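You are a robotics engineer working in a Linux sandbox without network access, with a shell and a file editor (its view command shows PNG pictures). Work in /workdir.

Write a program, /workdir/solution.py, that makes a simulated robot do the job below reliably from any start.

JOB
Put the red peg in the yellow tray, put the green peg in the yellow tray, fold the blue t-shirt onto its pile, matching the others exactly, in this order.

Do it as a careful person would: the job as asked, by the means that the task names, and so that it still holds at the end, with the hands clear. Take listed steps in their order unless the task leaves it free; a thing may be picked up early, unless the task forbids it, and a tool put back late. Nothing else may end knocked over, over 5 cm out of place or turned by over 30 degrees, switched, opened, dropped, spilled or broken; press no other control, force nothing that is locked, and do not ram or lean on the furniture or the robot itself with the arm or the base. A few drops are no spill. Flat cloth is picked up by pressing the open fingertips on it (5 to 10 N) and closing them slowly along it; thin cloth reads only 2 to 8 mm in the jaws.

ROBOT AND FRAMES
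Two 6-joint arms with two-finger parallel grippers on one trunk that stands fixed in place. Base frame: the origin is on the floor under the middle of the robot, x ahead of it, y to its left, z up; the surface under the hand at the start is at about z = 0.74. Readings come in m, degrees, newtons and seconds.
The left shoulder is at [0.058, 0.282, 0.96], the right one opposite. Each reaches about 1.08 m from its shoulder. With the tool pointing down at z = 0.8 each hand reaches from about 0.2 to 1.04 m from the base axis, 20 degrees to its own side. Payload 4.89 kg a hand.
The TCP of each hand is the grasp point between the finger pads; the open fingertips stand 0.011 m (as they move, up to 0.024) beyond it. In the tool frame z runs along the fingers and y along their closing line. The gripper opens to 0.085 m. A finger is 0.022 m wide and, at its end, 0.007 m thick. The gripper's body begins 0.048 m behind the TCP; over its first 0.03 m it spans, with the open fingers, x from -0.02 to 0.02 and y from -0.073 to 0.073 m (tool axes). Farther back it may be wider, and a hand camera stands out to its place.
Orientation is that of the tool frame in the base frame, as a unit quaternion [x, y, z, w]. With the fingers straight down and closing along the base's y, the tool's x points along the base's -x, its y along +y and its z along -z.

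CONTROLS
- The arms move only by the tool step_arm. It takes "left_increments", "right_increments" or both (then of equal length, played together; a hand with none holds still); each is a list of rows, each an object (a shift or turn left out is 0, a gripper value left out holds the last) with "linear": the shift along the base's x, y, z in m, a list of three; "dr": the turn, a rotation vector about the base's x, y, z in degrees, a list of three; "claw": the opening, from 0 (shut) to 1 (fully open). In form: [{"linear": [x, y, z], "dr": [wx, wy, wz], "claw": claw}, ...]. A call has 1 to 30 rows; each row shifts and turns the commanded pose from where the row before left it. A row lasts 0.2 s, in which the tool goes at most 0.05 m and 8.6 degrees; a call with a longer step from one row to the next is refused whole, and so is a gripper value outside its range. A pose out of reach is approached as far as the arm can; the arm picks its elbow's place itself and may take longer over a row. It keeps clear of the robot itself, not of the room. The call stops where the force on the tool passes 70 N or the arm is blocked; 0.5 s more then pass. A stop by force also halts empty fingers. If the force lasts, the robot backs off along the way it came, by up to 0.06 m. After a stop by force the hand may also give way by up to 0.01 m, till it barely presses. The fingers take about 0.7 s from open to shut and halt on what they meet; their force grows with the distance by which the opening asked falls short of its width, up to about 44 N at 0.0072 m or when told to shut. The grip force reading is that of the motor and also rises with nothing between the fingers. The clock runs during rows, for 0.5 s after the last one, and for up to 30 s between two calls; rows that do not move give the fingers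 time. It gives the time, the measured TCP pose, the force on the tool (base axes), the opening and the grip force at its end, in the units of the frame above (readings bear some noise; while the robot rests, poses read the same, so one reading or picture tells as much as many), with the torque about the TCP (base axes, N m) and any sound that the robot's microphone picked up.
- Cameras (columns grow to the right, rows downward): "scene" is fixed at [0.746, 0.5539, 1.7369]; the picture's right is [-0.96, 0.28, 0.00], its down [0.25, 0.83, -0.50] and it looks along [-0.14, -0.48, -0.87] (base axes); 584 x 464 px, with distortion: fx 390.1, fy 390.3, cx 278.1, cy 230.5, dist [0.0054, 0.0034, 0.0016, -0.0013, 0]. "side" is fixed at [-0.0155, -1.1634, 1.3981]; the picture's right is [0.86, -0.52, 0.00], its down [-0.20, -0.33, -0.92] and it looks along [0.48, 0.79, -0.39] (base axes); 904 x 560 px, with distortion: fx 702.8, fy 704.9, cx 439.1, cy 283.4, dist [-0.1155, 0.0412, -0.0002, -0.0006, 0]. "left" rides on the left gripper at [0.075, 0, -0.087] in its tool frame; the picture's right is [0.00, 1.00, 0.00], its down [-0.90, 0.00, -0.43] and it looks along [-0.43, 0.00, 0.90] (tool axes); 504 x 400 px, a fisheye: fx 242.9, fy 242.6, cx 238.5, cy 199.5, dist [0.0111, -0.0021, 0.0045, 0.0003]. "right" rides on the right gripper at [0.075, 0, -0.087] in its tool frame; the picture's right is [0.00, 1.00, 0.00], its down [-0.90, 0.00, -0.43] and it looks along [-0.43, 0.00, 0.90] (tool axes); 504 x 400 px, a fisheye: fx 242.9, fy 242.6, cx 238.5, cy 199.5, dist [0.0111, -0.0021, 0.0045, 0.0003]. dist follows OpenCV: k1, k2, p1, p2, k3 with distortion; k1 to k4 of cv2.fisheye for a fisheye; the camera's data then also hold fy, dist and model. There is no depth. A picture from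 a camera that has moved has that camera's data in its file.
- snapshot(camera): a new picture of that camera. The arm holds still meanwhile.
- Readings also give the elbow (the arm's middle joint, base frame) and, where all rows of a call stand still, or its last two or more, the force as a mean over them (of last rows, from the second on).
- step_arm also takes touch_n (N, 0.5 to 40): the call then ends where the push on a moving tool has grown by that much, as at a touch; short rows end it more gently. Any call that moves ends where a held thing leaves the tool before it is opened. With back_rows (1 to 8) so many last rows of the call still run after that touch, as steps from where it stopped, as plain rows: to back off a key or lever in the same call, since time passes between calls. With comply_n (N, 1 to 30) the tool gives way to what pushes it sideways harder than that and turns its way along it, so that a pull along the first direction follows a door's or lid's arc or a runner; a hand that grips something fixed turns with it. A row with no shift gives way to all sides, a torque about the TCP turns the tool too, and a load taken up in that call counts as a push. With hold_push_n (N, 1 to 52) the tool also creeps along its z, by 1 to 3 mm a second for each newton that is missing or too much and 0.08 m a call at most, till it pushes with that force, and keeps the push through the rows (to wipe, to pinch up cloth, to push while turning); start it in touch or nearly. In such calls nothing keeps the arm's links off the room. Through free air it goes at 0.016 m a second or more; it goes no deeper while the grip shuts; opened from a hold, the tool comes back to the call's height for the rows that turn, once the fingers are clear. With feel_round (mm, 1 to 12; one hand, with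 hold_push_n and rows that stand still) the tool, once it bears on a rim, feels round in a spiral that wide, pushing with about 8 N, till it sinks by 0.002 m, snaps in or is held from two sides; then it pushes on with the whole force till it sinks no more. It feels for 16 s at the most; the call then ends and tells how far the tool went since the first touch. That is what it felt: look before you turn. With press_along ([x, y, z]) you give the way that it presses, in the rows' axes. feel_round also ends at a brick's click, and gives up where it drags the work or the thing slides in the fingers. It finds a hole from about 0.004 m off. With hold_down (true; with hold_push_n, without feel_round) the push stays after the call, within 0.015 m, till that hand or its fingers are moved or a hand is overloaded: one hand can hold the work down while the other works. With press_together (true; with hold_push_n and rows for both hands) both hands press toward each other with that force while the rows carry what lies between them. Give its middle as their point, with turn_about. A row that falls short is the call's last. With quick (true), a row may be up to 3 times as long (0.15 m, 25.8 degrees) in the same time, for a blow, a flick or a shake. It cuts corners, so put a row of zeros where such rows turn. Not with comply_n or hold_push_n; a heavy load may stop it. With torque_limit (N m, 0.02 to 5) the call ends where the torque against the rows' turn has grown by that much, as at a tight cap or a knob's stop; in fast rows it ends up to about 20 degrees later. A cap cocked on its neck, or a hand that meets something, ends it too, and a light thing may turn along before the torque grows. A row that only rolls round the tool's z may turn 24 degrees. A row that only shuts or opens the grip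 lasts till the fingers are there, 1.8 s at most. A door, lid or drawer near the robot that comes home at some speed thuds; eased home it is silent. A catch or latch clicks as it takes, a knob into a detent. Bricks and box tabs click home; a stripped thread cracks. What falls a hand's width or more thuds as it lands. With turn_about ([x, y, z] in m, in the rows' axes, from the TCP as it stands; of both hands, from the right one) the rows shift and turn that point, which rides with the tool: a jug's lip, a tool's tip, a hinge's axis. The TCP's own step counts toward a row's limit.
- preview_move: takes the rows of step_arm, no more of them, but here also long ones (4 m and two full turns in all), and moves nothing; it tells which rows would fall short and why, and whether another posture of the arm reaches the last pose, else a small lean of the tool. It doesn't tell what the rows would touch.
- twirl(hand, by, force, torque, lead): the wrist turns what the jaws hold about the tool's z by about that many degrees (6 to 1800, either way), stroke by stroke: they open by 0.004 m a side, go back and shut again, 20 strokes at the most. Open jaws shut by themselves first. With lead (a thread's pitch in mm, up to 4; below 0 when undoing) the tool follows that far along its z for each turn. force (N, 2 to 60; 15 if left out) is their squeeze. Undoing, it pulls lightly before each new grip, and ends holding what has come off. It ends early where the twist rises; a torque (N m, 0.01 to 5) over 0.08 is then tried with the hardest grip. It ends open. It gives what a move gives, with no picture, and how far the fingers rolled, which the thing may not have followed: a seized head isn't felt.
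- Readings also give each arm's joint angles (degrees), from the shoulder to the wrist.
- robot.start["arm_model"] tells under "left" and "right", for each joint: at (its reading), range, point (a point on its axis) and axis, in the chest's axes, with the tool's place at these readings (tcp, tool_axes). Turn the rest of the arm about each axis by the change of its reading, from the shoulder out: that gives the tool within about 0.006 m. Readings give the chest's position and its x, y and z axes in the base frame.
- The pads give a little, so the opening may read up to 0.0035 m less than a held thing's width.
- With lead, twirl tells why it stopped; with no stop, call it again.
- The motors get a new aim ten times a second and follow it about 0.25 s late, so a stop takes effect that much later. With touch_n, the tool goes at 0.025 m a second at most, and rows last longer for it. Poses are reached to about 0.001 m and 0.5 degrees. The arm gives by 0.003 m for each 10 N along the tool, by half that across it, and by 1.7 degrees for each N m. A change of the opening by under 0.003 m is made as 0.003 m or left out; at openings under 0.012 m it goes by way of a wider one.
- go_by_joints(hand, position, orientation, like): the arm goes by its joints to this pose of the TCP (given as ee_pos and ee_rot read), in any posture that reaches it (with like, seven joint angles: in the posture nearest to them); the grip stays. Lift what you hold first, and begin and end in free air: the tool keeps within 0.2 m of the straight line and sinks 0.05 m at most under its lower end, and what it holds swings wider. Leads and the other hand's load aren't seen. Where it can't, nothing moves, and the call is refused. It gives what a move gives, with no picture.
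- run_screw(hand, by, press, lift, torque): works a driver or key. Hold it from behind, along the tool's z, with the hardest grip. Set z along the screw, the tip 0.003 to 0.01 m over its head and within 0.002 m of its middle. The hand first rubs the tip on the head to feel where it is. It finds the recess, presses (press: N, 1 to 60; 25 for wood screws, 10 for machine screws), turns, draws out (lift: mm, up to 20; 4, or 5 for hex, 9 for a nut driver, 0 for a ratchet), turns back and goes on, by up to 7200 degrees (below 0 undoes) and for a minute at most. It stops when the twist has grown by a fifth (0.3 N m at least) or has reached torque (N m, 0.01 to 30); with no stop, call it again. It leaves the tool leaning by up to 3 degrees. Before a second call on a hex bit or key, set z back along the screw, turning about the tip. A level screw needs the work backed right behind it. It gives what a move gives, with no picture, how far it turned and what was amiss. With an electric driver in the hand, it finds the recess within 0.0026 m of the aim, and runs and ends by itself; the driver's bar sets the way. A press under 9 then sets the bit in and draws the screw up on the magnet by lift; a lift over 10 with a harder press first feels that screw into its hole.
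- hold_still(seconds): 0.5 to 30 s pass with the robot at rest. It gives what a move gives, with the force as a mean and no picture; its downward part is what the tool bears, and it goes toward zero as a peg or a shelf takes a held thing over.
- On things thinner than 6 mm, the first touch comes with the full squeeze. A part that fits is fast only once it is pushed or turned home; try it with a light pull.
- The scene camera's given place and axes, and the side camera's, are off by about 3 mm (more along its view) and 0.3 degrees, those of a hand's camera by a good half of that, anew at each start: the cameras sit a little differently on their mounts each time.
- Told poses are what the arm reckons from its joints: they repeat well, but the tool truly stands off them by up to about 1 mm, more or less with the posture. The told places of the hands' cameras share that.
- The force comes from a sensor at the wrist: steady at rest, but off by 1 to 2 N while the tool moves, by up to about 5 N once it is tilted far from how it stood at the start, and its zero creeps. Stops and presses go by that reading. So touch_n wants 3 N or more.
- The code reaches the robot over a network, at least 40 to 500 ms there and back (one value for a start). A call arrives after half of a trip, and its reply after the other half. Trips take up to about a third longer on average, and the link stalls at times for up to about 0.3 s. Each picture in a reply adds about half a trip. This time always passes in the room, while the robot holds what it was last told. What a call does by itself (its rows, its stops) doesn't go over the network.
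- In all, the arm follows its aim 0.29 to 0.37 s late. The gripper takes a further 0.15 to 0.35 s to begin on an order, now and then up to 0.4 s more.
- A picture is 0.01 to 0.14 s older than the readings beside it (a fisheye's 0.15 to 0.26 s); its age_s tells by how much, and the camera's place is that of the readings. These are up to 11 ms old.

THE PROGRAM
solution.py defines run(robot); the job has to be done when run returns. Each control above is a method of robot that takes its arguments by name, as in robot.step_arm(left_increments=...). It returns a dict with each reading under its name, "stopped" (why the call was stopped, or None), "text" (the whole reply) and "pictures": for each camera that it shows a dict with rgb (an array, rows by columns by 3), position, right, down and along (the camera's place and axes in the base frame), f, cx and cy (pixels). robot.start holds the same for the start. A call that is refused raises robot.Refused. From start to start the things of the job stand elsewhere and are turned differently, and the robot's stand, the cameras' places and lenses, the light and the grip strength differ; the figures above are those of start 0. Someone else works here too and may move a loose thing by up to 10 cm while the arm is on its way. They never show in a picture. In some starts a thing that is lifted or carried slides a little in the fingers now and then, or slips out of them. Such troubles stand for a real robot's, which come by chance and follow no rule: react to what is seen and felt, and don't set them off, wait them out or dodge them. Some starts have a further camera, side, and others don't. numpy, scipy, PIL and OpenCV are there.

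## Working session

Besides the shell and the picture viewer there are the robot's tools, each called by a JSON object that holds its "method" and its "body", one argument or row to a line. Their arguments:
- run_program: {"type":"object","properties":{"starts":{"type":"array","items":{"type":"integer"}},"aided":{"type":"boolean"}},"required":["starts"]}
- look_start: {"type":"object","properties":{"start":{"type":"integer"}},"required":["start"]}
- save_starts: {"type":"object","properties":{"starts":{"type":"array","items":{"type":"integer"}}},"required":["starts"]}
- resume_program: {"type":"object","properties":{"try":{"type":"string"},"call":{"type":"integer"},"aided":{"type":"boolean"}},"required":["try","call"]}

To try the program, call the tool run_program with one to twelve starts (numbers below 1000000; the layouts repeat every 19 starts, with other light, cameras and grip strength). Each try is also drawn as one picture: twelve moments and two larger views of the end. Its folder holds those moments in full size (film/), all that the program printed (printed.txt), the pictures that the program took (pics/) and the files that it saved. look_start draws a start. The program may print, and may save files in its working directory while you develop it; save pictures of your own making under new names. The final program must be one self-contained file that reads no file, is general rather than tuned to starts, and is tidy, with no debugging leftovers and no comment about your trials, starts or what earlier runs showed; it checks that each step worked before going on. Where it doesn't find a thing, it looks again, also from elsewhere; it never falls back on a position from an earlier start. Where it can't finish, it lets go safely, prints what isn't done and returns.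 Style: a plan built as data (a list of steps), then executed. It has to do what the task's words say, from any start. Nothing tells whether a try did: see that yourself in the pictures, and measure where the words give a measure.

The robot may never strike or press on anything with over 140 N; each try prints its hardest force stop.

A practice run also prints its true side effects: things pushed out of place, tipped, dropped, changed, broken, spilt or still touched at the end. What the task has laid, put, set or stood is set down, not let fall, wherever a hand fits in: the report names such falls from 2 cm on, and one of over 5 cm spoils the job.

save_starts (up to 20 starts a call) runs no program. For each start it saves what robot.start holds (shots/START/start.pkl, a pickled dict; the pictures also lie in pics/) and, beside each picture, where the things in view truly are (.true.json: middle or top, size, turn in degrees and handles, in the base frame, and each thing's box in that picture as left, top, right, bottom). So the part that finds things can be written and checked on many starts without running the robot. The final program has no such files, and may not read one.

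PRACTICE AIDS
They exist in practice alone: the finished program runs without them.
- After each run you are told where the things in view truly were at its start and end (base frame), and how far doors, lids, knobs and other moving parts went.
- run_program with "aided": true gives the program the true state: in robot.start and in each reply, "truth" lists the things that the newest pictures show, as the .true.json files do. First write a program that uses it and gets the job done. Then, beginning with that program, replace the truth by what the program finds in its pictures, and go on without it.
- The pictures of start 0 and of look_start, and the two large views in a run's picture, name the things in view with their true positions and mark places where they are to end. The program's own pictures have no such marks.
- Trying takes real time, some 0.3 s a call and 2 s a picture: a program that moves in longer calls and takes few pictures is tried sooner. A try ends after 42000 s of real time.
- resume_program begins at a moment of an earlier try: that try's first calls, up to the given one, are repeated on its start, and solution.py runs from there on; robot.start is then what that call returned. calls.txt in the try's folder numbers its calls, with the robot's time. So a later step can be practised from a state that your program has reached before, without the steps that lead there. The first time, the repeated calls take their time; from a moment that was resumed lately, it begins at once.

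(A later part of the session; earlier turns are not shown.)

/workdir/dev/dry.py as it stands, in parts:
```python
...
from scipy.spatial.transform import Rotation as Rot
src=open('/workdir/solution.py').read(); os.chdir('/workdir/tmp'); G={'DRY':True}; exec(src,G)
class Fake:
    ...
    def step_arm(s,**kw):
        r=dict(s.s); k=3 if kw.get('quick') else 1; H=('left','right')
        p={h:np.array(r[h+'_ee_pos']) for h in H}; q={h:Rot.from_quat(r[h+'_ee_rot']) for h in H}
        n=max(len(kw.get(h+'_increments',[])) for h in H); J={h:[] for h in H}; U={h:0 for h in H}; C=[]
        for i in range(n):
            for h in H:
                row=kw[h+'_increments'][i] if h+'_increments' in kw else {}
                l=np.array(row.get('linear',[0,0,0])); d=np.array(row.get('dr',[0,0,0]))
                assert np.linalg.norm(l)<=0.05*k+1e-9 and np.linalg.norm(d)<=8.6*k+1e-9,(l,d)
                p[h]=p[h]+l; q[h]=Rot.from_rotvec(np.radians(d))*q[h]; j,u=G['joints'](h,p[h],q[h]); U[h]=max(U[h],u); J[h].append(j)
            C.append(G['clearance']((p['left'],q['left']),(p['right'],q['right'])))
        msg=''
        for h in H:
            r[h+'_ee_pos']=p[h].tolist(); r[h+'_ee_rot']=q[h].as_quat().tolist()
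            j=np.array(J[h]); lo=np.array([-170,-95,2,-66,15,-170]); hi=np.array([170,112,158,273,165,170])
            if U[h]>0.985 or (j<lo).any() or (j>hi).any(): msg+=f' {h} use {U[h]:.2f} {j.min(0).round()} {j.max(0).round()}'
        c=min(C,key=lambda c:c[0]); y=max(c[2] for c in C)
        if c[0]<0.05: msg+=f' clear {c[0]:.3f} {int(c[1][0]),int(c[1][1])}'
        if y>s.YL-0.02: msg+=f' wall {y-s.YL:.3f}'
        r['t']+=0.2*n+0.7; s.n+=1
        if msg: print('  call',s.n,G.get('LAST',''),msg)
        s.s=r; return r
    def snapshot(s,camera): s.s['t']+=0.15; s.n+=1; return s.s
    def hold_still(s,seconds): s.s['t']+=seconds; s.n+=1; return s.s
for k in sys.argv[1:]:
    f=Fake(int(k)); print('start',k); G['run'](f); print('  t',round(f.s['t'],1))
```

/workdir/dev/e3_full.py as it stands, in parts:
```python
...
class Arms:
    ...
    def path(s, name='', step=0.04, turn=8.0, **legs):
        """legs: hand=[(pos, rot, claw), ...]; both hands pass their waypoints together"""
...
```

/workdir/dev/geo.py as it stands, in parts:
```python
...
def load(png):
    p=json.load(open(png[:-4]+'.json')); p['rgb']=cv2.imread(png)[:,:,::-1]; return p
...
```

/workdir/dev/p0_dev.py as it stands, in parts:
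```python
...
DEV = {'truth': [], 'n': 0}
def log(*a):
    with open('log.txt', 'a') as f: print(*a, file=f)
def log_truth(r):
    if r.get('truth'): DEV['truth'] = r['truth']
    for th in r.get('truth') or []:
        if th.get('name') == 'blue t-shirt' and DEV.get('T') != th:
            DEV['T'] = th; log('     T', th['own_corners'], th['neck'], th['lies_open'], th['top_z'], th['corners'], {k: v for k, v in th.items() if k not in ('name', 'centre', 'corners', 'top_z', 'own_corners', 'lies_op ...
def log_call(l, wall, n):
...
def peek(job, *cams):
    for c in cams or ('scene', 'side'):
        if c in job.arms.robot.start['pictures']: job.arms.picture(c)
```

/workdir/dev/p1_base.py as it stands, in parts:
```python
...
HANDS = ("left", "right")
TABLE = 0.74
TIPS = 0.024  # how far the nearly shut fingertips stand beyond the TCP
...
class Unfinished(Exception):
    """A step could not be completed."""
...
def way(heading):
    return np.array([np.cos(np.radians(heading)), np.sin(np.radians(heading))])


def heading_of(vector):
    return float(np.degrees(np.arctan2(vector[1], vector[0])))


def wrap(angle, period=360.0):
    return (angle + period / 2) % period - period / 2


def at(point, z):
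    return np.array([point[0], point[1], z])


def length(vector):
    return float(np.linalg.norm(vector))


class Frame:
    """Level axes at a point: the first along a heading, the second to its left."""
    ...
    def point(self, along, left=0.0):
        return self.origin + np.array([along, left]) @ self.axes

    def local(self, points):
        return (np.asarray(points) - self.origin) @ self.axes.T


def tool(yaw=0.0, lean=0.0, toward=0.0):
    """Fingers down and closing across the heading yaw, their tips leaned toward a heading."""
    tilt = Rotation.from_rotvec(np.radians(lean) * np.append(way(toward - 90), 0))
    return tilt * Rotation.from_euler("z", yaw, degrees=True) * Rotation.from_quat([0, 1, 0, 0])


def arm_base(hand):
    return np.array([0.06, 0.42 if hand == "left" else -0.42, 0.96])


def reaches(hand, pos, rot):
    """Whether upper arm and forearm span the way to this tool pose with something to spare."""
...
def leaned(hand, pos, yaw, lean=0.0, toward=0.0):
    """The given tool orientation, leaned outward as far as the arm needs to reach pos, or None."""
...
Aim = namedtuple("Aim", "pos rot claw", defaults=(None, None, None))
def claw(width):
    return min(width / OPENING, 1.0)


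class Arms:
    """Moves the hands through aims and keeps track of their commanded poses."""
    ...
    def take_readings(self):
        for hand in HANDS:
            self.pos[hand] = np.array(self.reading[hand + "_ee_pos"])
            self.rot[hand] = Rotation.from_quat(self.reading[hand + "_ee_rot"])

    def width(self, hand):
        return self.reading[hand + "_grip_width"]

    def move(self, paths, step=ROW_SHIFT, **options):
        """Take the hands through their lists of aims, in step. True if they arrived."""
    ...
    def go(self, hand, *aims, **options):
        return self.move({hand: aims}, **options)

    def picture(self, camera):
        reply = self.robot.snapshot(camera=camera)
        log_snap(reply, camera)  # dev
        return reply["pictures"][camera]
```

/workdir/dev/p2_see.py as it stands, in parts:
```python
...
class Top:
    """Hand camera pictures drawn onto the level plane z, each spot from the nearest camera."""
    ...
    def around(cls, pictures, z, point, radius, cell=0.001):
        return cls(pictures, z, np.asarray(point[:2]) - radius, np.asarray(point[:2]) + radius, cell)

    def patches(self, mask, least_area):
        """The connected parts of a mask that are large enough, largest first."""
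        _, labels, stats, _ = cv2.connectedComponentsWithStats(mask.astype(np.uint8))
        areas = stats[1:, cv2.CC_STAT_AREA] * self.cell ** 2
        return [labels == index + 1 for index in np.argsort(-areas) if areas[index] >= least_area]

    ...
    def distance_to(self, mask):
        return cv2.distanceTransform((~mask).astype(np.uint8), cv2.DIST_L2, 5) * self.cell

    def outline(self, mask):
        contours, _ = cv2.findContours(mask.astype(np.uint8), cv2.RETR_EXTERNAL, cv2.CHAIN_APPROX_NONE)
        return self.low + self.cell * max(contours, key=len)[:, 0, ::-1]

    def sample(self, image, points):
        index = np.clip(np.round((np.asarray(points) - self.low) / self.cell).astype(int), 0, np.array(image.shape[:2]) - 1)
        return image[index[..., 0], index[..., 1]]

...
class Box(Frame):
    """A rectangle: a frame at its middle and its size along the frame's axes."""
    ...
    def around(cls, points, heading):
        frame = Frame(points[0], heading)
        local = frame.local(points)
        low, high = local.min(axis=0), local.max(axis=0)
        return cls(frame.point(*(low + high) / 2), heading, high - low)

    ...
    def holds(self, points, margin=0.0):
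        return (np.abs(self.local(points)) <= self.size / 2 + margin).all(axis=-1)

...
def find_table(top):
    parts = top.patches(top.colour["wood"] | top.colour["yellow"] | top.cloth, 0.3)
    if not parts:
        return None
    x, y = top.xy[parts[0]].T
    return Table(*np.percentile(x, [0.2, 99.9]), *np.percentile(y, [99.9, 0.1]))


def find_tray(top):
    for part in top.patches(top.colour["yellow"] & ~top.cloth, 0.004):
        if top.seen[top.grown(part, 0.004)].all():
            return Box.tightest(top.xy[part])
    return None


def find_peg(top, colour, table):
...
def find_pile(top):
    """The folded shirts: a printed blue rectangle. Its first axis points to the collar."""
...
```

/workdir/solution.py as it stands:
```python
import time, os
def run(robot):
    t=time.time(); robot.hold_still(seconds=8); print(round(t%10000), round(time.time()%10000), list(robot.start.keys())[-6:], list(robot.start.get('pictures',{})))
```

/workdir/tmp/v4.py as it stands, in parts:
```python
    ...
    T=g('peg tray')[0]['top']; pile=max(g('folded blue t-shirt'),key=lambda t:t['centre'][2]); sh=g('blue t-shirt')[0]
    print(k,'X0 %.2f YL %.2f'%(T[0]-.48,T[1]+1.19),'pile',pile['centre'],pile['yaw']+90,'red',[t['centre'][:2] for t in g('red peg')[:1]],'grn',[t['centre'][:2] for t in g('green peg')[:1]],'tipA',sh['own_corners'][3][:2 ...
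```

View /workdir/tmp/a.png

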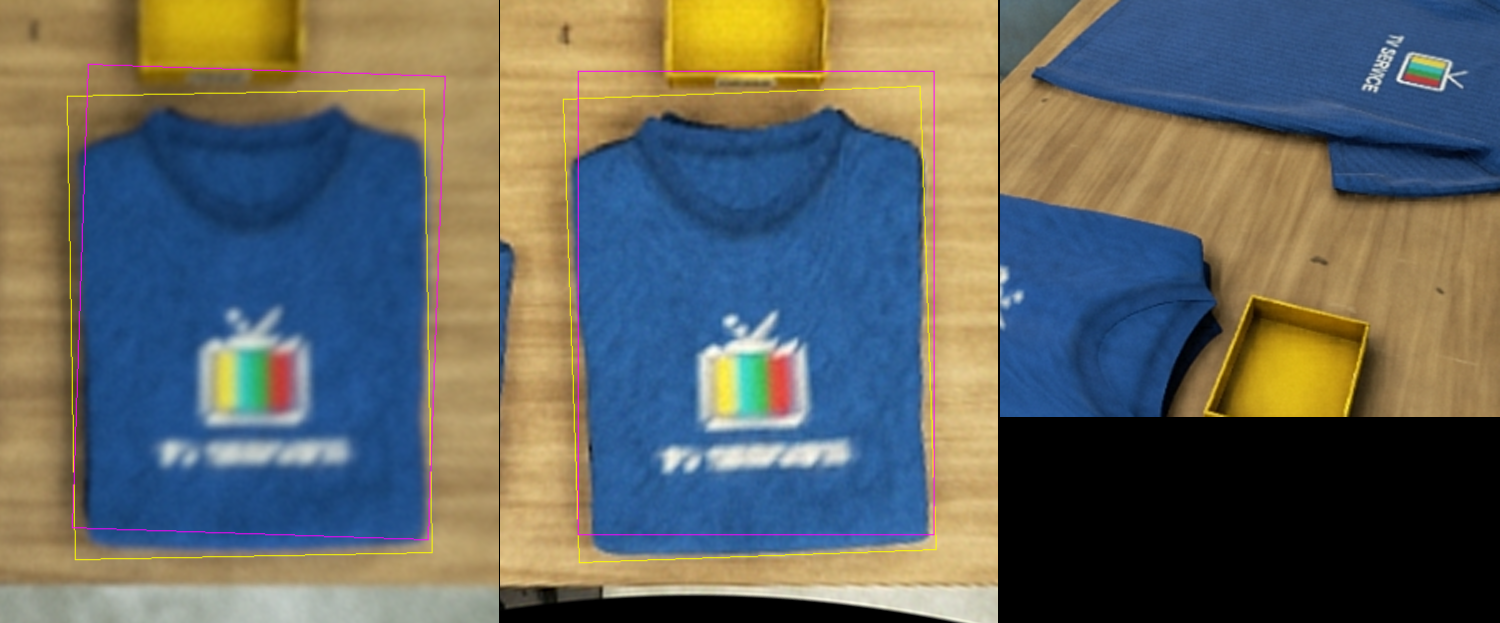

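```bash
cd /workdir; cat > dev/p3_pegs.py <<'E'
# ---------------------------------------------------------------- the workplace

class Job:
    """The arms and what is known of the workplace."""

    def __init__(self, robot):
        self.arms = Arms(robot)
        self.table = self.pile = self.tray = None
        self.pictures = []


def overview(job, shift=(0.0, 0.0)):
    """Raise both open hands over the table and take a picture with each."""
    job.arms.move({hand: [Aim(at(np.add(spot, shift), 1.33), tool(), 1.0)]
                   for hand, spot in zip(HANDS, ((0.57, 0.25), (0.57, -0.33)))})
    job.pictures = [job.arms.picture(hand) for hand in HANDS]
    return Top(job.pictures, TABLE + 0.005)


def search(job, what, finder):
    """What the finder makes of an overview, taken from further places if it finds nothing."""
    for shift in ((0.0, 0.0), (0.08, -0.12), (-0.08, 0.08)):
        found = finder(overview(job, shift))
        if found is not None:
            return found
    raise Unfinished("cannot see " + what)


def survey(job):
    def workplace(top):
        found = (find_table(top), find_tray(Top(job.pictures, TABLE + TRAY_RIM - 0.005)),
                 find_pile(Top(job.pictures, PILE_TOP - 0.012)))
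        return found if all(found) else None

    job.table, job.tray, job.pile = search(job, "the table with the tray and the pile", workplace)
    log("survey", np.round(job.table, 3), job.tray, job.pile)  # dev


# ---------------------------------------------------------------- the pegs

PEG_MIDDLE = 0.009
TRAY_FLOOR, TRAY_RIM = 0.004, 0.03
PILE_TOP = TABLE + 0.039
PEG_OPENING = 0.046


def peg_grip(point, floor, yaw, lean):
    """The tool pose that holds a peg lying on the floor at point, along the heading yaw."""
    rot = tool(yaw, lean, yaw)
    tilt = np.radians(abs(lean))
    z = floor + 0.003 + TIPS * np.cos(tilt) + 0.011 * np.sin(tilt)
    return at(point - 0.015 * rot.apply([0, 0, 1])[:2], z), rot


def peg_lean(hand, point, yaw, leans=(0, 10, -10, 20, -20)):
    """The least lean along the peg with which the hand can take it and lift it, or None."""
    for lean in leans:
        pos, rot = peg_grip(point, TABLE, yaw, lean)
        if reaches(hand, pos + [0, 0, 0.03], rot):
            return lean
    return None


def hover(job, hand, point, z, yaw, opening=None):
    pos = at(point, z)
    return Aim(pos, leaned(hand, pos, yaw), opening)


def aim_at_peg(job, hand, colour, peg):
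    """Bring the open hand over the peg until a close look finds it where it was expected."""
    for _ in range(4):
        job.arms.go(hand, hover(job, hand, peg.origin, TABLE + 0.17, peg.heading, 1.0))
        top = Top.around([job.arms.picture(hand)], TABLE + PEG_MIDDLE, peg.origin, 0.17)
        seen = find_peg(top, colour, job.table)
        log("   peg", colour, peg, "->", seen)  # dev
        if seen is None:
            break
        if length(seen.origin - peg.origin) < 0.02 and abs(wrap(seen.heading - peg.heading, 180)) < 20:
            return Box(seen.origin, peg.heading + wrap(seen.heading - peg.heading, 180), seen.size), top
        peg = seen
    return None, None


def free_grip(top, peg, colour):
    """How far from the peg's middle to grip it so that the fingers meet nothing else."""
    others = top.colour["blue"] | top.colour["green" if colour == "red" else "red"]
    along, across = np.abs(peg.local(top.xy[others])[:, 1]) < PEG_OPENING / 2 + 0.009, peg.local(top.xy[others])[:, 0]
    offsets = sorted(np.linspace(-0.036, 0.036, 13), key=abs)
    return min(offsets, key=lambda offset: max(20, np.sum(along & (np.abs(across - offset) < 0.012))))


def take_peg(job, hand, colour, peg):
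    """Grip the peg. Gives the heading and lean of the grip, or None if the peg is not held."""
    arms = job.arms
    peg, top = aim_at_peg(job, hand, colour, peg)
    lean = peg and peg_lean(hand, peg.origin, peg.heading)
    if lean is None:
        return None
    offset = free_grip(top, peg, colour)
    pos, rot = peg_grip(peg.point(offset), TABLE, peg.heading, lean)
    arms.go(hand, Aim(pos + [0, 0, 0.045], rot, claw(PEG_OPENING)))
    arms.go(hand, Aim(pos), touch_n=5)
    arms.go(hand, Aim(claw=0.0))
    held = 0.008 < arms.width(hand) < 0.03
    if held and abs(offset) < 0.015:
        return peg.heading, lean
    if held:
        arms.go(hand, Aim(arms.pos[hand] + np.append(np.sign(offset) * 0.07 * way(peg.heading), 0.001)), step=0.02)
    let_go(job, hand, PEG_OPENING)
    return None


def let_go(job, hand, opening):
    arms = job.arms
    arms.go(hand, Aim(claw=claw(opening)))
    back = arms.pos[hand] - 0.06 * arms.rot[hand].apply([0, 0, 1])
    arms.go(hand, Aim(back), hover(job, hand, back, TABLE + 0.19, 0.0, 1.0))


def carry_peg(job, hand, point, yaw, lean, height):
    """Carry the held peg this high over the table to point. True if it is still held."""
    arms = job.arms
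    pos, rot = peg_grip(point, TABLE + height, yaw, lean)
    arms.go(hand, Aim(at(arms.pos[hand], pos[2])), Aim(pos, rot), step=0.03)
    return arms.width(hand) > 0.008


def set_down_peg(job, hand, point, floor, yaw, lean):
    pos, rot = peg_grip(point, floor, yaw, lean)
    job.arms.go(hand, Aim(pos - [0, 0, 0.002], rot), touch_n=4)
    let_go(job, hand, job.arms.width(hand) + 0.012)


def crosses(top, clearance, start, end):
    """Whether the straight way from start to end comes close to cloth."""
    line = np.linspace(start[:2], end[:2], 30)
    return top.sample(clearance, line).min() < 0.04


def hand_over_spot(job, top, colour, peg, lean):
    """A bare spot that both hands reach, with the heading in which the peg is to lie there."""
    to_cloth = top.distance_to(top.cloth)
    taken = top.cloth | top.colour["yellow"] | top.colour["green" if colour == "red" else "red"]
    room = top.distance_to(taken)
    spots = []
    for x in np.arange(job.table.near + 0.06, job.table.far - 0.12, 0.025):
        for y in np.arange(-0.2, job.table.left - 0.22, 0.025):
            spot = np.array([x, y])
            if top.sample(room, spot) < 0.07:
                continue
            yaw = heading_of(at(spot, 0) - arm_base("right"))
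            next_lean = peg_lean("right", spot, yaw)
            if next_lean is not None and peg_lean("left", spot, yaw, [lean]) is not None:
                detours = crosses(top, to_cloth, peg, spot) + 2 * crosses(top, to_cloth, spot, job.tray.origin)
                spots.append((detours + 0.01 * abs(next_lean) + length(spot - job.tray.origin), x, y, yaw))
    if not spots:
        raise Unfinished("there is no bare spot to pass the peg on")
    _, x, y, yaw = min(spots)
    return np.array([x, y]), yaw


def pass_peg_on(job, top, colour, lean):
    """The left hand lays its peg where the right hand reaches it."""
    start = job.arms.pos["left"]
    spot, yaw = hand_over_spot(job, top, colour, start, lean)
    log("   spot", spot, yaw)  # dev
    height = 0.075 if crosses(top, top.distance_to(top.cloth), start, spot) else 0.028
    if carry_peg(job, "left", spot, yaw, lean, height):
        set_down_peg(job, "left", spot, TABLE, yaw, lean)
    else:
        let_go(job, "left", PEG_OPENING)


def lay_peg_in_tray(job, top, colour, yaw, lean):
    """The right hand looks at the tray once more from beside it, then lays its peg in a free half."""
    arms = job.arms
    beside = job.tray.origin + [0.045, 0.13]
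    height = 0.075 if crosses(top, top.distance_to(top.cloth), arms.pos["right"], beside) else 0.04
    if abs(yaw) > 90:
        yaw, lean = wrap(yaw, 180), -lean
    if carry_peg(job, "right", beside, 0.0, lean, height):
        near = Top.around([arms.picture("right")], TABLE + TRAY_RIM - 0.005, job.tray.origin, 0.2, 0.002)
        seen = find_tray(near)
        log("   tray", job.tray, "->", seen)  # dev
        if seen is not None and length(seen.origin - job.tray.origin) > 0.025:
            job.tray = seen
        other = find_peg(top, "green" if colour == "red" else "red", job.table)
        halves = [job.tray.point(side * 0.024) for side in (-1, 1)]
        place = max(halves, key=lambda half: length(half - other.origin) if other else 0)
        yaw = wrap(job.tray.heading + 90, 180)
        if carry_peg(job, "right", place, yaw, lean, height):
            set_down_peg(job, "right", place, TABLE + TRAY_FLOOR, yaw, lean)
            return
    let_go(job, "right", PEG_OPENING)


def put_peg_in_tray(job, colour):
    def peg_and_tray(top):
        found = top, find_peg(top, colour, job.table), find_tray(Top(job.pictures, TABLE + TRAY_RIM - 0.005))
        return found if all(found) else None

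    for _ in range(9):
        top, peg, job.tray = search(job, f"the {colour} peg and the tray", peg_and_tray)
        if job.tray.holds([peg.point(end * 0.025) for end in (-1, 1)]).all():
            return
        hand = "left" if peg_lean("right", peg.origin, peg.heading) is None else "right"
        grip = take_peg(job, hand, colour, peg)
        if grip and hand == "left":
            pass_peg_on(job, top, colour, grip[1])
        elif grip:
            lay_peg_in_tray(job, top, colour, *grip)
    raise Unfinished(f"the {colour} peg would not go into the tray")


E
cat > dev/e4.py <<'E'
PRESS = TABLE + 0.0225
def thing(name): return [t for t in DEV['start_truth'] if t['name'] == name][0]
def aim(hand, point, z, yaw, lean=0.0, toward=0.0, opening=None):
    pos = at(point, z); rot = leaned(hand, pos, yaw, lean, toward)
    if rot is None: log('   UNREACH', hand, pos.round(3)); rot = tool(yaw, 60, heading_of(pos - arm_base(hand)))
    return Aim(pos, rot, opening)
def pinch(job, floor=TABLE, opening=0.04, **spots):
    arms = job.arms; z = floor + 0.0225
    arms.move({h: [Aim(at(p, max(z + 0.06, min(arms.pos[h][2], z + 0.1))), tool(y), claw(opening)), Aim(at(p, z + 0.045))] for h, (p, y) in spots.items()})
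    arms.move({h: [Aim(at(p, z + d)) for d in (0.0125, 0.0045, 0.0)] + [Aim(claw=0.0)] for h, (p, y) in spots.items()})
def release(job, *hands, opening=0.03):
    arms = job.arms
    arms.move({h: [Aim(claw=claw(opening)), Aim(arms.pos[h] - 0.03 * arms.rot[h].apply([0, 0, 1])), Aim(arms.pos[h] - 0.05 * arms.rot[h].apply([0, 0, 1]) + [0, 0, 0.06])] for h in hands})
def shirt_mask(job, top):
    parts = top.patches(top.cloth & ~job.pile.holds(top.xy, 0.02), 0.02)
    return parts[0]
def fit_edge(frame, pts, lo, hi, side):
    """straight edge of an outline between lo and hi along the frame, on its left (+1) or right (-1)"""
    q = frame.local(pts); us = np.linspace(lo, hi, 15)
    ss = [side * np.max(side * q[np.abs(q[:, 0] - u) < 0.006, 1]) for u in us]
    k, b = np.polyfit(us, ss, 1)
    return Frame(frame.point(0, b), frame.heading + np.degrees(np.arctan(k)))
def span(top, mask, frame, left):
    us = np.arange(-1, 1, 0.001); inside = top.sample(mask, frame.origin + np.c_[us, np.full_like(us, left)] @ frame.axes)
    return us[inside].min(), us[inside].max()
def fake(job, polygon):
    top = Top([], TABLE); m = np.zeros(top.seen.shape, np.uint8)
    cv2.fillPoly(m, [np.round((np.array(polygon) - top.low) / top.cell).astype('i4')[:, ::-1]], 1); top.cloth = m > 0
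    return top
def look(job, polygon):
    top = overview(job, (0.03, 0.03))
    if 'DRY' in globals(): top = fake(job, polygon)
    return top, shirt_mask(job, top)
def line_path(job, ends, n, yaws, lean=0.0, toward=0.0, first='left'):
    """both hands from where they are to ends, their line turning evenly"""
    a0, b0 = job.arms.pos['left'], job.arms.pos['right']; a1, b1 = ends
    h0 = heading_of(b0 - a0); h1 = h0 + wrap(heading_of(b1 - a1) - h0); out = {'left': [], 'right': []}
    for t in np.linspace(0, 1, n + 1)[1:]:
        mix = lambda p, q: p + t * (q - p)
        c = mix((a0 + b0) / 2, (a1 + b1) / 2); d = mix(length((b0 - a0)[:2]), length((b1 - a1)[:2])) / 2 * way(mix(h0, h1))
        out['left'].append(aim('left', c[:2] - d, mix(a0[2], a1[2]), mix(*yaws[0]), t * lean, toward))
        out['right'].append(aim('right', c[:2] + d, mix(b0[2], b1[2]), mix(*yaws[1]), t * lean, toward))
    return out
def shirt(job, V):
    arms = job.arms; X0, XF, YL = job.table[:3]; pile = job.pile; YP = pile.origin[1] + 0.15
    sh = thing('blue t-shirt'); N = np.array(sh['neck'][:2])
    heap = Frame(N, heading_of(np.array(sh['own_corners'][3][:2]) - N) - 109.7)
    # Q1
    pinch(job, left=(heap.point(-0.075, 0.215), heap.heading), right=(heap.point(-0.04, -0.143), heap.heading))
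    phi = -10; yR = max(-0.04, YP + 0.3); lane = Frame((max(X0 + 0.06, 0.36), yR), phi); run_ = min(X0 + 0.53, 0.96) - lane.origin[0]
    run_ = max(run_, 0.46)
    def pair(u, z, lean): return {'left': aim('left', lane.point(u - 0.02, 0.305), z - 0.03, phi, lean, phi), 'right': aim('right', lane.point(u), z, phi, lean, phi)}
    def route(*ps): return {h: [p[h] for p in ps] for h in HANDS}
    up = {h: Aim(arms.pos[h] + np.append(-0.08 * way(heap.heading), 0.2)) for h in HANDS}
    arms.move(route(up, pair(0.02, 1.42, 20), pair(run_, 1.02, 20)))
    release(job, 'left', opening=0.04)
    arms.go('left', Aim(at(lane.point(0.12, 0.2), 1.08), tool(), 1.0))
    top = Top([arms.picture('left')], TABLE + 0.003); peek(job)
    if 'DRY' in globals(): top = fake(job, [lane.point(0.02, -0.09), lane.point(0.02, 0.38), lane.point(0.4, 0.38), lane.point(0.4, -0.09)])
    pts = top.outline(shirt_mask(job, top)); q = lane.local(pts)
    B, A = pts[np.argmin(q[:, 0] + 0.6 * q[:, 1])], pts[np.argmin(q[:, 0] - 0.6 * q[:, 1])]
    hem = Frame(B, heading_of(A - B) - 90); log('   hem', B.round(3), A.round(3), round(length(A - B), 3), round(hem.heading, 1))
    pinch(job, left=(hem.point(0.022, 0.092), hem.heading))
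    # D2
    y1 = max(YP + 0.13, -0.24); S = 0.575
    def side(x, z, lean, toward=0): return {'left': aim('left', (x, y1 + S), z, -90, lean, toward), 'right': aim('right', (x, y1), z, -90, lean, toward)}
    yaws = ((hem.heading, -90), (phi, -90))
    if V == 4:
        xf = 0.93; xh = 0.37
        arms.move(line_path(job, (at((xh, y1 + S), 1.29), at((xh, y1), 1.29)), 5, yaws)); peek(job)
        arms.move(route(side(xf - 0.03, 0.80, 0), side(xf, 0.771, 0)), step=0.04)
        release(job, *HANDS)
        top, m = look(job, [(xf, y1 - 0.02), (xf, y1 + 0.6), (xf - 0.38, y1 + 0.6), (xf - 0.38, y1 + 0.2), (xf - 0.44, y1 + 0.24), (xf - 0.51, y1 + 0.12), (xf - 0.2, y1 - 0.06)])
        pts = top.outline(m); e = fit_edge(Frame((xf, y1), -90), pts, -0.5, -0.06, 1); q = e.local(pts)
        corner = q[np.argmin(q[:, 0] + q[:, 1])]; sl = q[q[:, 0] > -0.33]; tip = sl[np.argmin(sl[:, 1] - 0.2 * sl[:, 0])]
        gl, gr = corner + [0.022, 0.024], tip + [-0.03, 0.04]; log('   D3', e.origin, e.heading, corner, tip)
        pinch(job, left=(e.point(*gl), e.heading + 90), right=(e.point(*gr), e.heading + 90))
        W = 0.28; path = []
        for t in np.radians([30, 60, 90, 120, 150, 180]):
            path.append({h: aim(h, e.point(g[0], -W + (g[1] + W) * np.cos(t)), 0.772 + 0.85 * abs(g[1] + W) * np.sin(t), e.heading + 90, 25 * t / np.pi, 180) for h, g in (('left', gl), ('right', gr))})
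        arms.move(route(*path), step=0.04); release(job, *HANDS)
        top, m = look(job, [(xf, y1 - 0.04), (xf, y1 + 0.6), (xf - 0.28, y1 + 0.6), (xf - 0.28, y1 - 0.04)])
        b = Box.around(top.xy[m], e.heading); gs = []
        for s in (-1, 1): gs.append(b.point(span(top, m, b, s * 0.112)[1] - 0.028, s * 0.112))
        log('   strip', b)
        pinch(job, left=(gs[0], e.heading + 90), right=(gs[1], e.heading + 90))
        def zl(x, z, lean, toward): return {'left': aim('left', (x, 0.16), z, -90, lean, toward), 'right': aim('right', (x, -0.06), z, -90, lean, toward)}
        arms.move(line_path(job, (at((0.84, 0.16), 1.41), at((0.84, -0.06), 1.41)), 6, ((0, -90), (0, -90)))); peek(job)
        arms.move(route(zl(0.5, 1.09, 0, 0), zl(0.53, 1.03, 0, 0), zl(0.8, 0.81, 20, 180), zl(0.83, 0.785, 20, 180)), step=0.04); peek(job)
        release(job, *HANDS); overview(job); peek(job); return
    xB = max(X0 + 0.05, 0.42); xh = min(XF - 0.09, 0.99, xB + 0.55); tl = [25, 0, 25, 25, 0, 12][V]
    arms.move(line_path(job, (at((xh, y1 + S), 1.28), at((xh, y1), 1.28)), 5, yaws, tl, 0)); peek(job)
    zr = TABLE + 0.008 + TIPS * np.cos(np.radians(tl)) + 0.022 * np.sin(np.radians(tl))
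    arms.move(route(side(xh - 0.06, 1.17, tl), side((xh + xB) / 2 - 0.03, 0.975, tl), side(xB + 0.03, zr + 0.02, tl), side(xB, zr, tl)), step=0.04)
    release(job, *HANDS)
    # D3'
    top, m = look(job, [(xB, y1 - 0.02), (xB, y1 + 0.6), (xB + 0.38, y1 + 0.6), (xB + 0.38, y1 + 0.2), (xB + 0.5, y1 + 0.1), (xB + 0.2, y1 - 0.04)]); peek(job)
    e = fit_edge(Frame((xB, y1), -90), top.outline(m), -0.5, -0.06, -1); W = 0.286
    lo, hi = span(top, m, e, W); log('   foldB', e.origin.round(3), round(e.heading, 1), round(lo, 3), round(hi, 3))
    us = {'left': lo + 0.022, 'right': hi - 0.022}
    pinch(job, **{h: (e.point(u, W), e.heading) for h, u in us.items()})
    def arc(s, z, lean): return {h: aim(h, e.point(u, s), z, e.heading, lean, e.heading - 90) for h, u in us.items()}
    h = [0.235, 0.27, 0.235, 0.17, 0, 0.235][V]; rho = max(W - 0.035, h); s0 = np.sqrt(rho ** 2 - h ** 2)
    arms.move(route(arc((W + s0) / 2 + 0.01, 0.764 + 0.6 * h, 0), arc(s0, 0.764 + h, 0))); peek(job)
    arms.move(route(arc(W - 0.035, zr + 0.02, tl), arc(W - 0.01, zr, tl)), step=0.035)
    release(job, *HANDS)
    # M
    top, m = look(job, [(xB, y1 - 0.04), (xB, y1 + 0.6), (xB + 0.28, y1 + 0.6), (xB + 0.28, y1 - 0.04)]); peek(job)
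    pts = top.outline(m); e2 = fit_edge(Frame(e.point(0, W), e.heading), pts, -0.5, -0.3, 1); e1 = fit_edge(e, pts, -0.5, -0.06, -1)
    b = Box.around(top.xy[m], e1.heading); mid = Frame(b.point(b.size[0] / 2 - 0.368), b.heading + 90); lo, hi = span(top, m, mid, 0)
    log('   strip', b, round(e2.heading, 1), round(hi - lo, 3))
    y0 = b.heading + (0 if V == 5 else 90); inset = 0.028 if V == 5 else 0.02
    pinch(job, left=(mid.point(hi - inset), y0), right=(mid.point(lo + inset), y0))
    half = (hi - lo) / 2 - inset - (0.02 if V == 5 else 0); y2 = y0 + pile.heading - b.heading
    def over(u, z):
        for off in np.arange(0, 0.3, 0.005):
            if leaned('left', at(pile.point(u, half + off), z), y2) is not None and length((at(pile.point(u, half + off), 0) - arm_base('left'))[:2]) < 1.02: break
        log('   off', round(u, 2), round(off, 3))
        return {'left': aim('left', pile.point(u, half + off), z, y2), 'right': aim('right', pile.point(u, off - half), z, y2)}
    arms.move({h: [Aim(at(arms.pos[h], 1.05))] for h in HANDS})
    hang = over(0.21, 1.19)
    arms.move(line_path(job, (hang['left'].pos, hang['right'].pos), 6, ((y0, y2), (y0, y2)))); peek(job)
    u0 = -0.175
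    arms.move(route(over(0.12, 1.09), over(0.0, 0.97), over(u0 + 0.03, 0.83), over(u0, PILE_TOP + 0.03)), step=0.035); peek(job)
    release(job, *HANDS)
    def final():
        arms.move({'left': [Aim(at((0.55, 0.15), 1.15), tool(), 1.0)], 'right': [Aim(at(pile.origin + [0.03, 0], 1.15), tool(), 1.0)]}); arms.picture('right'); peek(job, 'left', 'side')
    final()
    if V in (0, 2):
        p = pile.point(0.0, -0.105 + (0.04 if V == 2 else 0)); pinch(job, floor=PILE_TOP, right=(p, pile.heading + 90))
        arms.go('right', Aim(arms.pos['right'] + [0, 0, 0.012]), Aim(arms.pos['right'] + [0, -0.04, 0.012]), step=0.02); release(job, 'right')
    if V == 3:
        p = pile.point(0.1, -0.1); pinch(job, floor=PILE_TOP, right=(p, pile.heading))
        arms.go('right', Aim(arms.pos['right'] + [0, 0, 0.012]), Aim(arms.pos['right'] + [0.0, -0.04, 0.012]), step=0.02); release(job, 'right')
    if V in (1, 5):
        p = pile.point(0.0, 0.0); arms.go('right', Aim(at(p, PILE_TOP + 0.06), tool(90), 1.0 if V == 1 else 0.2))
        arms.go('right', Aim(at(p, PILE_TOP)), touch_n=3)
        arms.go('right', Aim(arms.pos['right'] + [0, -0.04, 0]), Aim(None, tool(80)), Aim(arms.pos['right'] + [0, -0.04, 0.06]), step=0.015)
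    final()
def run(robot):
    job = Job(robot); DEV['start_truth'] = robot.start['truth']
    V = {0.5833: 0, 0.4187: 1, 0.6528: 2, 0.5542: 3, 0.614: 4, 0.5288: 5}[robot.start['left_ee_pos'][0]]
    try:
        survey(job)
        if 'DRY' not in globals():
            for c in ('red', 'green'): put_peg_in_tray(job, c)
    except Unfinished as e:
        print('pegs:', e)
    except Exception:
        import traceback; log(traceback.format_exc()); print('peg crash'); job.arms.take_readings(); overview(job)
    if any(t['name'] == 'blue t-shirt' for t in DEV['truth']): DEV['start_truth'] = DEV['truth']
    shirt(job, V)
E
cat > dev/build.sh <<'E'
cd /workdir/dev; cat p0_dev.py p1_base.py p2_see.py p3_pegs.py "$@" > ../solution.py
E
python3 - <<'E'
import re
s=open('/workdir/dev/dry.py').read()
s=s.replace("G={'DRY':True}; exec(src,G)","G={'DRY':True}; exec(src,G); K={'np':np}; exec(open('/workdir/dev/kin.py').read(),K); G.update(joints=K['joints'],clearance=K['clearance']); sys.path.insert(0,'/workdir/dev'); from geo import load; import glob")
s=s.replace("def snapshot(s,camera): s.s['t']+=0.15; s.n+=1; return s.s","def snapshot(s,camera):\n        s.s['t']+=0.15; s.n+=1; f=sorted(glob.glob(f'/workdir/runs/003_start{s.k}/pics/00[23]_{camera}.png'))\n        return dict(s.s,pictures={camera:load(f[0])}) if f else dict(s.s,pictures=s.start['pictures'])")
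s=s.replace("s.n=0;","s.n=0; s.k=k;").replace("G.get('LAST','')","")
s=s.replace("if msg: print('  call',s.n,,msg)","if msg: print('  call',s.n,sys._getframe(2).f_code.co_name,sys._getframe(2).f_lineno,msg)")
s=s.replace("lo=np.array([-170,-95,2,-66,15,-170]); hi=np.array([170,112,158,273,165,170])","lo=np.array([-170,-95,2,-66,15,-180]); hi=np.array([170,112,158,273,165,180])")
open('/workdir/dev/dry.py','w').write(s)
E
sh dev/build.sh e4.py; rm -f tmp/log.txt; python3 dev/dry.py 7 14 1 4 6; grep -E "UNREACH|off" tmp/log.txt | tr '\n' ' '; python3 -c "
import sys; sys.path.insert(0,'dev')
from geo import *; print(start(0)['arm_model']['left']['range'])"
```

```text
start 7
  call 1 overview 339  wall 0.002
  call 36 pinch 548  clear 0.041 (5, 6)
  call 37 pinch 549  clear 0.041 (5, 6)
  call 38 shirt 659  clear 0.041 (5, 6)
  call 39 shirt 661  clear 0.048 (5, 6)
  call 42 shirt 663  clear 0.043 (5, 0)
  call 45 release 552  left use 0.99 [ 61.  68.  17.  91.  89. 151.] [ 61.  71.  27. 104.  89. 151.] clear 0.043 (5, 0)
  t 85.2
start 14
  call 4 overview 339  left use 1.00 [ 8. 17.  0. 42. 90.  8.] [14. 42. 41. 58. 90. 14.]
pegs: cannot see the table with the tray and the pile
   off 0.21 0.14    off 0.12 0.06    off 0.0 0.0    off -0.14 0.0    off -0.17 0.0 [[-170.0, 170.0], [-95.0, 112.0], [0.0, 0.0], [2.0, 164.0], [-66.0, 273.0], [-170.0, 170.0], [-175.0, 175.0]]Traceback (most recent call last):
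  File "/workdir/dev/dry.py", line 39, in <module>
    f=Fake(int(k)); print('start',k); G['run'](f); print('  t',round(f.s['t'],1))
                                      ~~~~~~~~^^^
  File "<string>", line 691, in run
  File "<string>", line 584, in shirt
TypeError: 'NoneType' object is not subscriptable
```

```bash
cd /workdir; python3 - <<'E'
s=open('dev/p3_pegs.py').read()
s=s.replace("""    job.arms.move({hand: [Aim(at(np.add(spot, shift), 1.33), tool(), 1.0)]
                   for hand, spot in zip(HANDS, ((0.57, 0.25), (0.57, -0.33)))})""","""    job.arms.move({hand: [hover(hand, np.add(spot, shift), 1.33, 0.0, 1.0)]
                   for hand, spot in zip(HANDS, ((0.57, 0.25), (0.57, -0.33)))})""")
s=s.replace('''def hover(job, hand, point, z, yaw, opening=None):
    pos = at(point, z)
    return Aim(pos, leaned(hand, pos, yaw), opening)


''','').replace('hover(job, hand','hover(hand')
s=s.replace('def overview(job','''def hover(hand, point, z, yaw, opening=None):
    pos = at(point, z)
    return Aim(pos, leaned(hand, pos, yaw), opening)


def overview(job''')
open('dev/p3_pegs.py','w').write(s)
s=open('dev/e4.py').read()
s=s.replace("""        survey(job)
        if 'DRY' not in globals():
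""","""        if 'DRY' in globals():
            T = thing('peg tray')['top']; job.table = Table(T[0] - .48, T[0] + .27, T[1] + 1.19, T[1] - .41); overview(job)
            job.pile = Box((T[0] - .265, ([t['centre'][1] for t in DEV['start_truth'] if t['name'].startswith('folded')] + [T[1]])[0]), 2, (.35, .275))
        else:
            survey(job)
""")
open('dev/e4.py','w').write(s)
s=open('dev/dry.py').read().replace("15,-180]","15,-172]").replace("165,180]","165,172]")
open('dev/dry.py','w').write(s)
E
sh dev/build.sh e4.py; for k in 0 7 14 1 4 6; do rm -f tmp/log.txt; python3 dev/dry.py $k; grep -E "UNREACH|off" tmp/log.txt | tr '\n' ' '; echo; done
```

```text
start 0
  call 17 shirt 633  left use 0.96 [ -29.    6.   34.  109.   78. -117.] [-10.  40. 163. 208.  86. -98.]
  call 18 release 552  left use 0.18 [ -32.  -23.  160.  158.   77. -120.] [ -29.   23.  164.  208.   78. -117.]
  call 36 pinch 548  clear 0.033 (5, 6)
  call 37 pinch 549  clear 0.035 (5, 6)
  call 38 shirt 659  clear 0.035 (5, 6)
  call 39 shirt 661  clear 0.040 (5, 6)
  call 42 shirt 663  clear 0.042 (6, 0)
  call 45 release 552  clear 0.042 (6, 0)
  t 84.5
   off 0.21 0.0    off 0.12 0.0    off 0.0 0.0    off -0.14 0.0    off -0.17 0.0 
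start 7
  call 1 overview 344  wall 0.002
  call 36 pinch 548  clear 0.041 (5, 6)
  call 37 pinch 549  clear 0.041 (5, 6)
  call 38 shirt 659  clear 0.041 (5, 6)
  call 39 shirt 661  clear 0.048 (5, 6)
  call 42 shirt 663  clear 0.037 (5, 0)
  call 45 release 552  clear 0.037 (5, 0)
  t 85.2
   off 0.21 0.125    off 0.12 0.05    off 0.0 0.0    off -0.14 0.0    off -0.17 0.0 
start 14
  call 7 release 552  left use 0.99 [ 6. 58. 16. 99. 88. -4.] [  6.  62.  30. 113.  88.  -4.]
  call 36 pinch 548  clear 0.039 (5, 6)
  call 37 pinch 549  clear 0.039 (5, 6)
  call 38 shirt 659  clear 0.039 (5, 6)
  call 39 shirt 661  clear 0.045 (5, 6)
  t 84.5
   off 0.21 0.24    off 0.12 0.145    off 0.0 0.05    off -0.14 0.0    off -0.17 0.0 
start 1
  call 17 shirt 633  left use 0.94 [ -37.    4.   41.  104.   75. -124.] [ -13.   34.  163.  205.   84. -101.]
  call 18 release 552  left use 0.18 [ -41.  -24.  159.  154.   74. -128.] [ -37.   22.  164.  205.   75. -124.]
  call 36 pinch 548  clear 0.029 (5, 6)
  call 37 pinch 549  clear 0.033 (5, 6)
  call 38 shirt 659  clear 0.033 (5, 6)
  call 39 shirt 661  clear 0.037 (5, 6)
  call 42 shirt 663  right use 0.81 [ -57.  -13.   71.   85.   90. -149.] [ -23.   14.  159.  145.   90. -115.] clear -0.008 (6, 0)
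  call 45 release 552  right use 0.29 [ -57.  -34.  147.  113.   90. -149.] [ -57.  -13.  159.  145.   90. -149.] clear -0.008 (6, 0)
  call 46 final 666  clear 0.047 (6, 0)
  t 81.3
   off 0.21 0.0    off 0.12 0.0    off 0.0 0.0    off -0.14 0.0    off -0.17 0.0 
start 4
  call 25 release 552  right use 1.00 [11. 71.  6. 68. 83. 10.] [12. 74. 30. 88. 83. 11.]
  call 29 pinch 548  left use 1.00 [ 4. 14.  3. 65. 90.  4.] [39. 78. 62. 95. 90. 39.] clear 0.008 (6, 5)
  call 30 pinch 549  left use 0.99 [39. 77. 19. 96. 90. 39.] [39. 77. 20. 97. 90. 39.] clear 0.012 (6, 5)
  call 31 shirt 627  clear 0.013 (6, 5)
  call 37 release 552  left use 1.01 [  8.  70.   0.  57.  87. -82.] [  8.  76.  28.  79.  87. -82.] right use 1.00 [ 14.  70.   4.  67.  84. 103.] [ 14.  75.  30.  88.  84. 104.]
  call 38 overview 344  left use 0.99 [  4.  11.  20.  60.  85. -75.] [ 8. 64. 56. 75. 90.  4.]
  t 71.4

start 6
  call 36 pinch 548  clear 0.021 (5, 6)
  call 37 pinch 549  clear 0.021 (5, 6)
  call 38 shirt 659  clear 0.021 (5, 6)
  call 39 shirt 661  clear 0.024 (5, 6)
  t 83.0
   off 0.21 0.105    off 0.12 0.025    off 0.0 0.0    off -0.14 0.0    off -0.17 0.0 
```

```bash
cd /workdir; python3 - <<'E'
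s=open('dev/e4.py').read()
a=s.index('def pinch('); b=s.index('def shirt_mask')
s=s[:a]+'''def pinch(job, floor=TABLE, opening=0.04, **spots):
    arms = job.arms; P = {}
    for h, (p, yaw, *lean) in spots.items():
        rot = tool(yaw, *lean); t = np.radians(lean[0] if lean else 0)
        P[h] = at(p - 0.0225 * rot.apply([0, 0, 1])[:2], floor + 0.0225 * np.cos(t) + 0.0105 * np.sin(t)), rot
    up = lambda p, d: p + [0, 0, d]
    arms.move({h: [Aim(up(p, 0.07), leaned(h, up(p, 0.07), spots[h][1], *spots[h][2:]), claw(opening)), Aim(up(p, 0.04), r)] for h, (p, r) in P.items()})
    arms.move({h: [Aim(up(p, d)) for d in (0.0125, 0.0045, 0.0)] + [Aim(claw=0.0)] for h, (p, r) in P.items()})
def release(job, *hands, opening=0.03):
    arms = job.arms; z = {h: arms.rot[h].apply([0, 0, 1]) for h in hands}
    home = {h: 0.03 * np.append(way(heading_of(arms.pos[h] - arm_base(h))), 0) * (length((arms.pos[h] - arm_base(h))[:2]) > 0.7) for h in hands}
    arms.move({h: [Aim(claw=claw(opening)), Aim(arms.pos[h] - 0.03 * z[h]), Aim(arms.pos[h] - 0.03 * z[h] + [0, 0, 0.035] - home[h])] for h in hands})
'''+s[b:]
s=s.replace("xf = 0.93; xh = 0.37","xf = 0.88; xh = 0.35")
s=s.replace("pinch(job, left=(gs[0], e.heading + 90), right=(gs[1], e.heading + 90))","pinch(job, left=(gs[0], e.heading + 90, 15, 0), right=(gs[1], e.heading + 90, 10, 180))")
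s=s.replace("xB = max(X0 + 0.05, 0.42); xh = min(XF - 0.09, 0.99, xB + 0.55); tl = [25, 0, 25, 25, 0, 12][V]","tl = [25, 0, 25, 10, 0, 12][V]; xB = max(X0 + 0.05, 0.41 + 0.003 * tl); xh = min(XF - 0.08, 0.99, xB + 0.55)")
s=s.replace("def line_path(job, ends, n, yaws, lean=0.0, toward=0.0, first='left'):","def line_path(job, ends, n, yaws, lean=0.0, toward=0.0, inward=0):")
s=s.replace("mix(*yaws[0]), t * lean, toward))","mix(*yaws[0]), *((inward, mix(h0, h1)) if inward else (t * lean, toward))))")
s=s.replace("mix(*yaws[1]), t * lean, toward))","mix(*yaws[1]), *((inward, mix(h0, h1) + 180) if inward else (t * lean, toward))))")
s=s.replace("pinch(job, left=(mid.point(hi - inset), y0), right=(mid.point(lo + inset), y0))","inw = 0 if V in (1, 5) else 15\n    pinch(job, left=(mid.point(hi - inset), y0, inw, mid.heading + 180), right=(mid.point(lo + inset), y0, inw, mid.heading))")
s=s.replace("half = (hi - lo) / 2 - inset - (0.02 if V == 5 else 0)","half = length(arms.pos['left'] - arms.pos['right']) / 2 - (0.02 if V == 5 else 0)")
s=s.replace("return {'left': aim('left', pile.point(u, half + off), z, y2), 'right': aim('right', pile.point(u, off - half), z, y2)}","return {'left': aim('left', pile.point(u, half + off), z, y2, inw, pile.heading - 90), 'right': aim('right', pile.point(u, off - half), z, y2, inw, pile.heading + 90)}")
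s=s.replace("((y0, y2), (y0, y2)))); peek","((y0, y2), (y0, y2)), inward=inw)); peek")
s=s.replace("if leaned('left', at(pile.point(u, half + off), z), y2) is not None and length((at(pile.point(u, half + off), 0) - arm_base('left'))[:2]) < 1.02: break","if leaned('left', at(pile.point(u, half + off), z), y2, inw, pile.heading - 90) is not None and length((at(pile.point(u, half + off), 0) - arm_base('left'))[:2]) < 1.03: break")
s=s.replace("{0.5833: 0, 0.4187: 1, 0.6528: 2, 0.5542: 3, 0.614: 4, 0.5288: 5}","{0.5833: 4, 0.4187: 1, 0.6528: 2, 0.5542: 3, 0.614: 0, 0.5288: 5}")
open('dev/e4.py','w').write(s)
s=open('dev/dry.py').read().replace("112,158,273","112,162,273").replace("c[0]<0.05","c[0]<0.04")
open('dev/dry.py','w').write(s)
E
sh dev/build.sh e4.py; for k in 0 7 14 1 4 6; do rm -f tmp/log.txt; python3 dev/dry.py $k; grep -E "UNREACH|off" tmp/log.txt | tr '\n' ' '; echo; done
```

```text
start 0
  call 31 shirt 632  clear 0.040 (6, 5)
  call 37 release 557  left use 0.99 [  8.  63.  19.  72.  87. -83.] [  8.  73.  34.  79.  87. -82.]
  t 70.6

start 7
  call 1 overview 344  wall 0.002
  call 42 shirt 669  clear 0.037 (5, 0)
  call 45 release 557  clear 0.037 (5, 0)
  t 83.6
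   off 0.21 0.12    off 0.12 0.04    off 0.0 0.0    off -0.14 0.0    off -0.17 0.0 
start 14
  call 38 shirt 665  left use 0.99 [14. 53. 16. 58. 86. 14.] [14. 57. 51. 93. 86. 14.] clear 0.034 (2, 6)
  call 39 shirt 667  left use 0.99 [14. 49. 19. 64. 68. 19.] [ 24.  55.  31. 135.  84. 126.]
  t 82.7
   off 0.21 0.26    off 0.12 0.125    off 0.0 0.035    off -0.14 0.0    off -0.17 0.0 
start 1
  call 38 shirt 665  clear 0.006 (2, 6)
  call 39 shirt 667  clear 0.032 (2, 6)
  call 42 shirt 669  clear 0.004 (8, 0)
  call 45 release 557  clear -0.003 (8, 0)
  call 46 final 672  clear 0.035 (8, 0)
  t 80.2
   off 0.21 0.0    off 0.12 0.0    off 0.0 0.0    off -0.14 0.0    off -0.17 0.0 
start 4
  call 38 shirt 665  clear 0.037 (2, 6)
  t 82.5
   off 0.21 0.15    off 0.12 0.035    off 0.0 0.0    off -0.14 0.0    off -0.17 0.0 
start 6
  call 36 pinch 552  clear 0.021 (5, 6)
  call 37 pinch 553  clear 0.021 (5, 6)
  call 38 shirt 665  clear 0.021 (5, 6)
  call 39 shirt 667  clear 0.024 (5, 6)
  t 81.4
   off 0.21 0.105    off 0.12 0.01    off 0.0 0.0    off -0.14 0.0    off -0.17 0.0 
```

```bash
cd /workdir; sed -i 's/arms.move({h: \[Aim(at(arms.pos\[h\], 1.05))\] for h in HANDS})/arms.move({h: [Aim(at(arms.pos[h] + [0.01, -0.04, 0], 1.0))] for h in HANDS})/' dev/e4.py; cat > dev/e_pegs.py <<'E'
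def run(robot):
    job = Job(robot)
    try:
        survey(job)
        for c in ('red', 'green'): put_peg_in_tray(job, c)
    except Unfinished as e:
        print('pegs:', e)
E
sh dev/build.sh e_pegs.py
```

```text
(no output)
```

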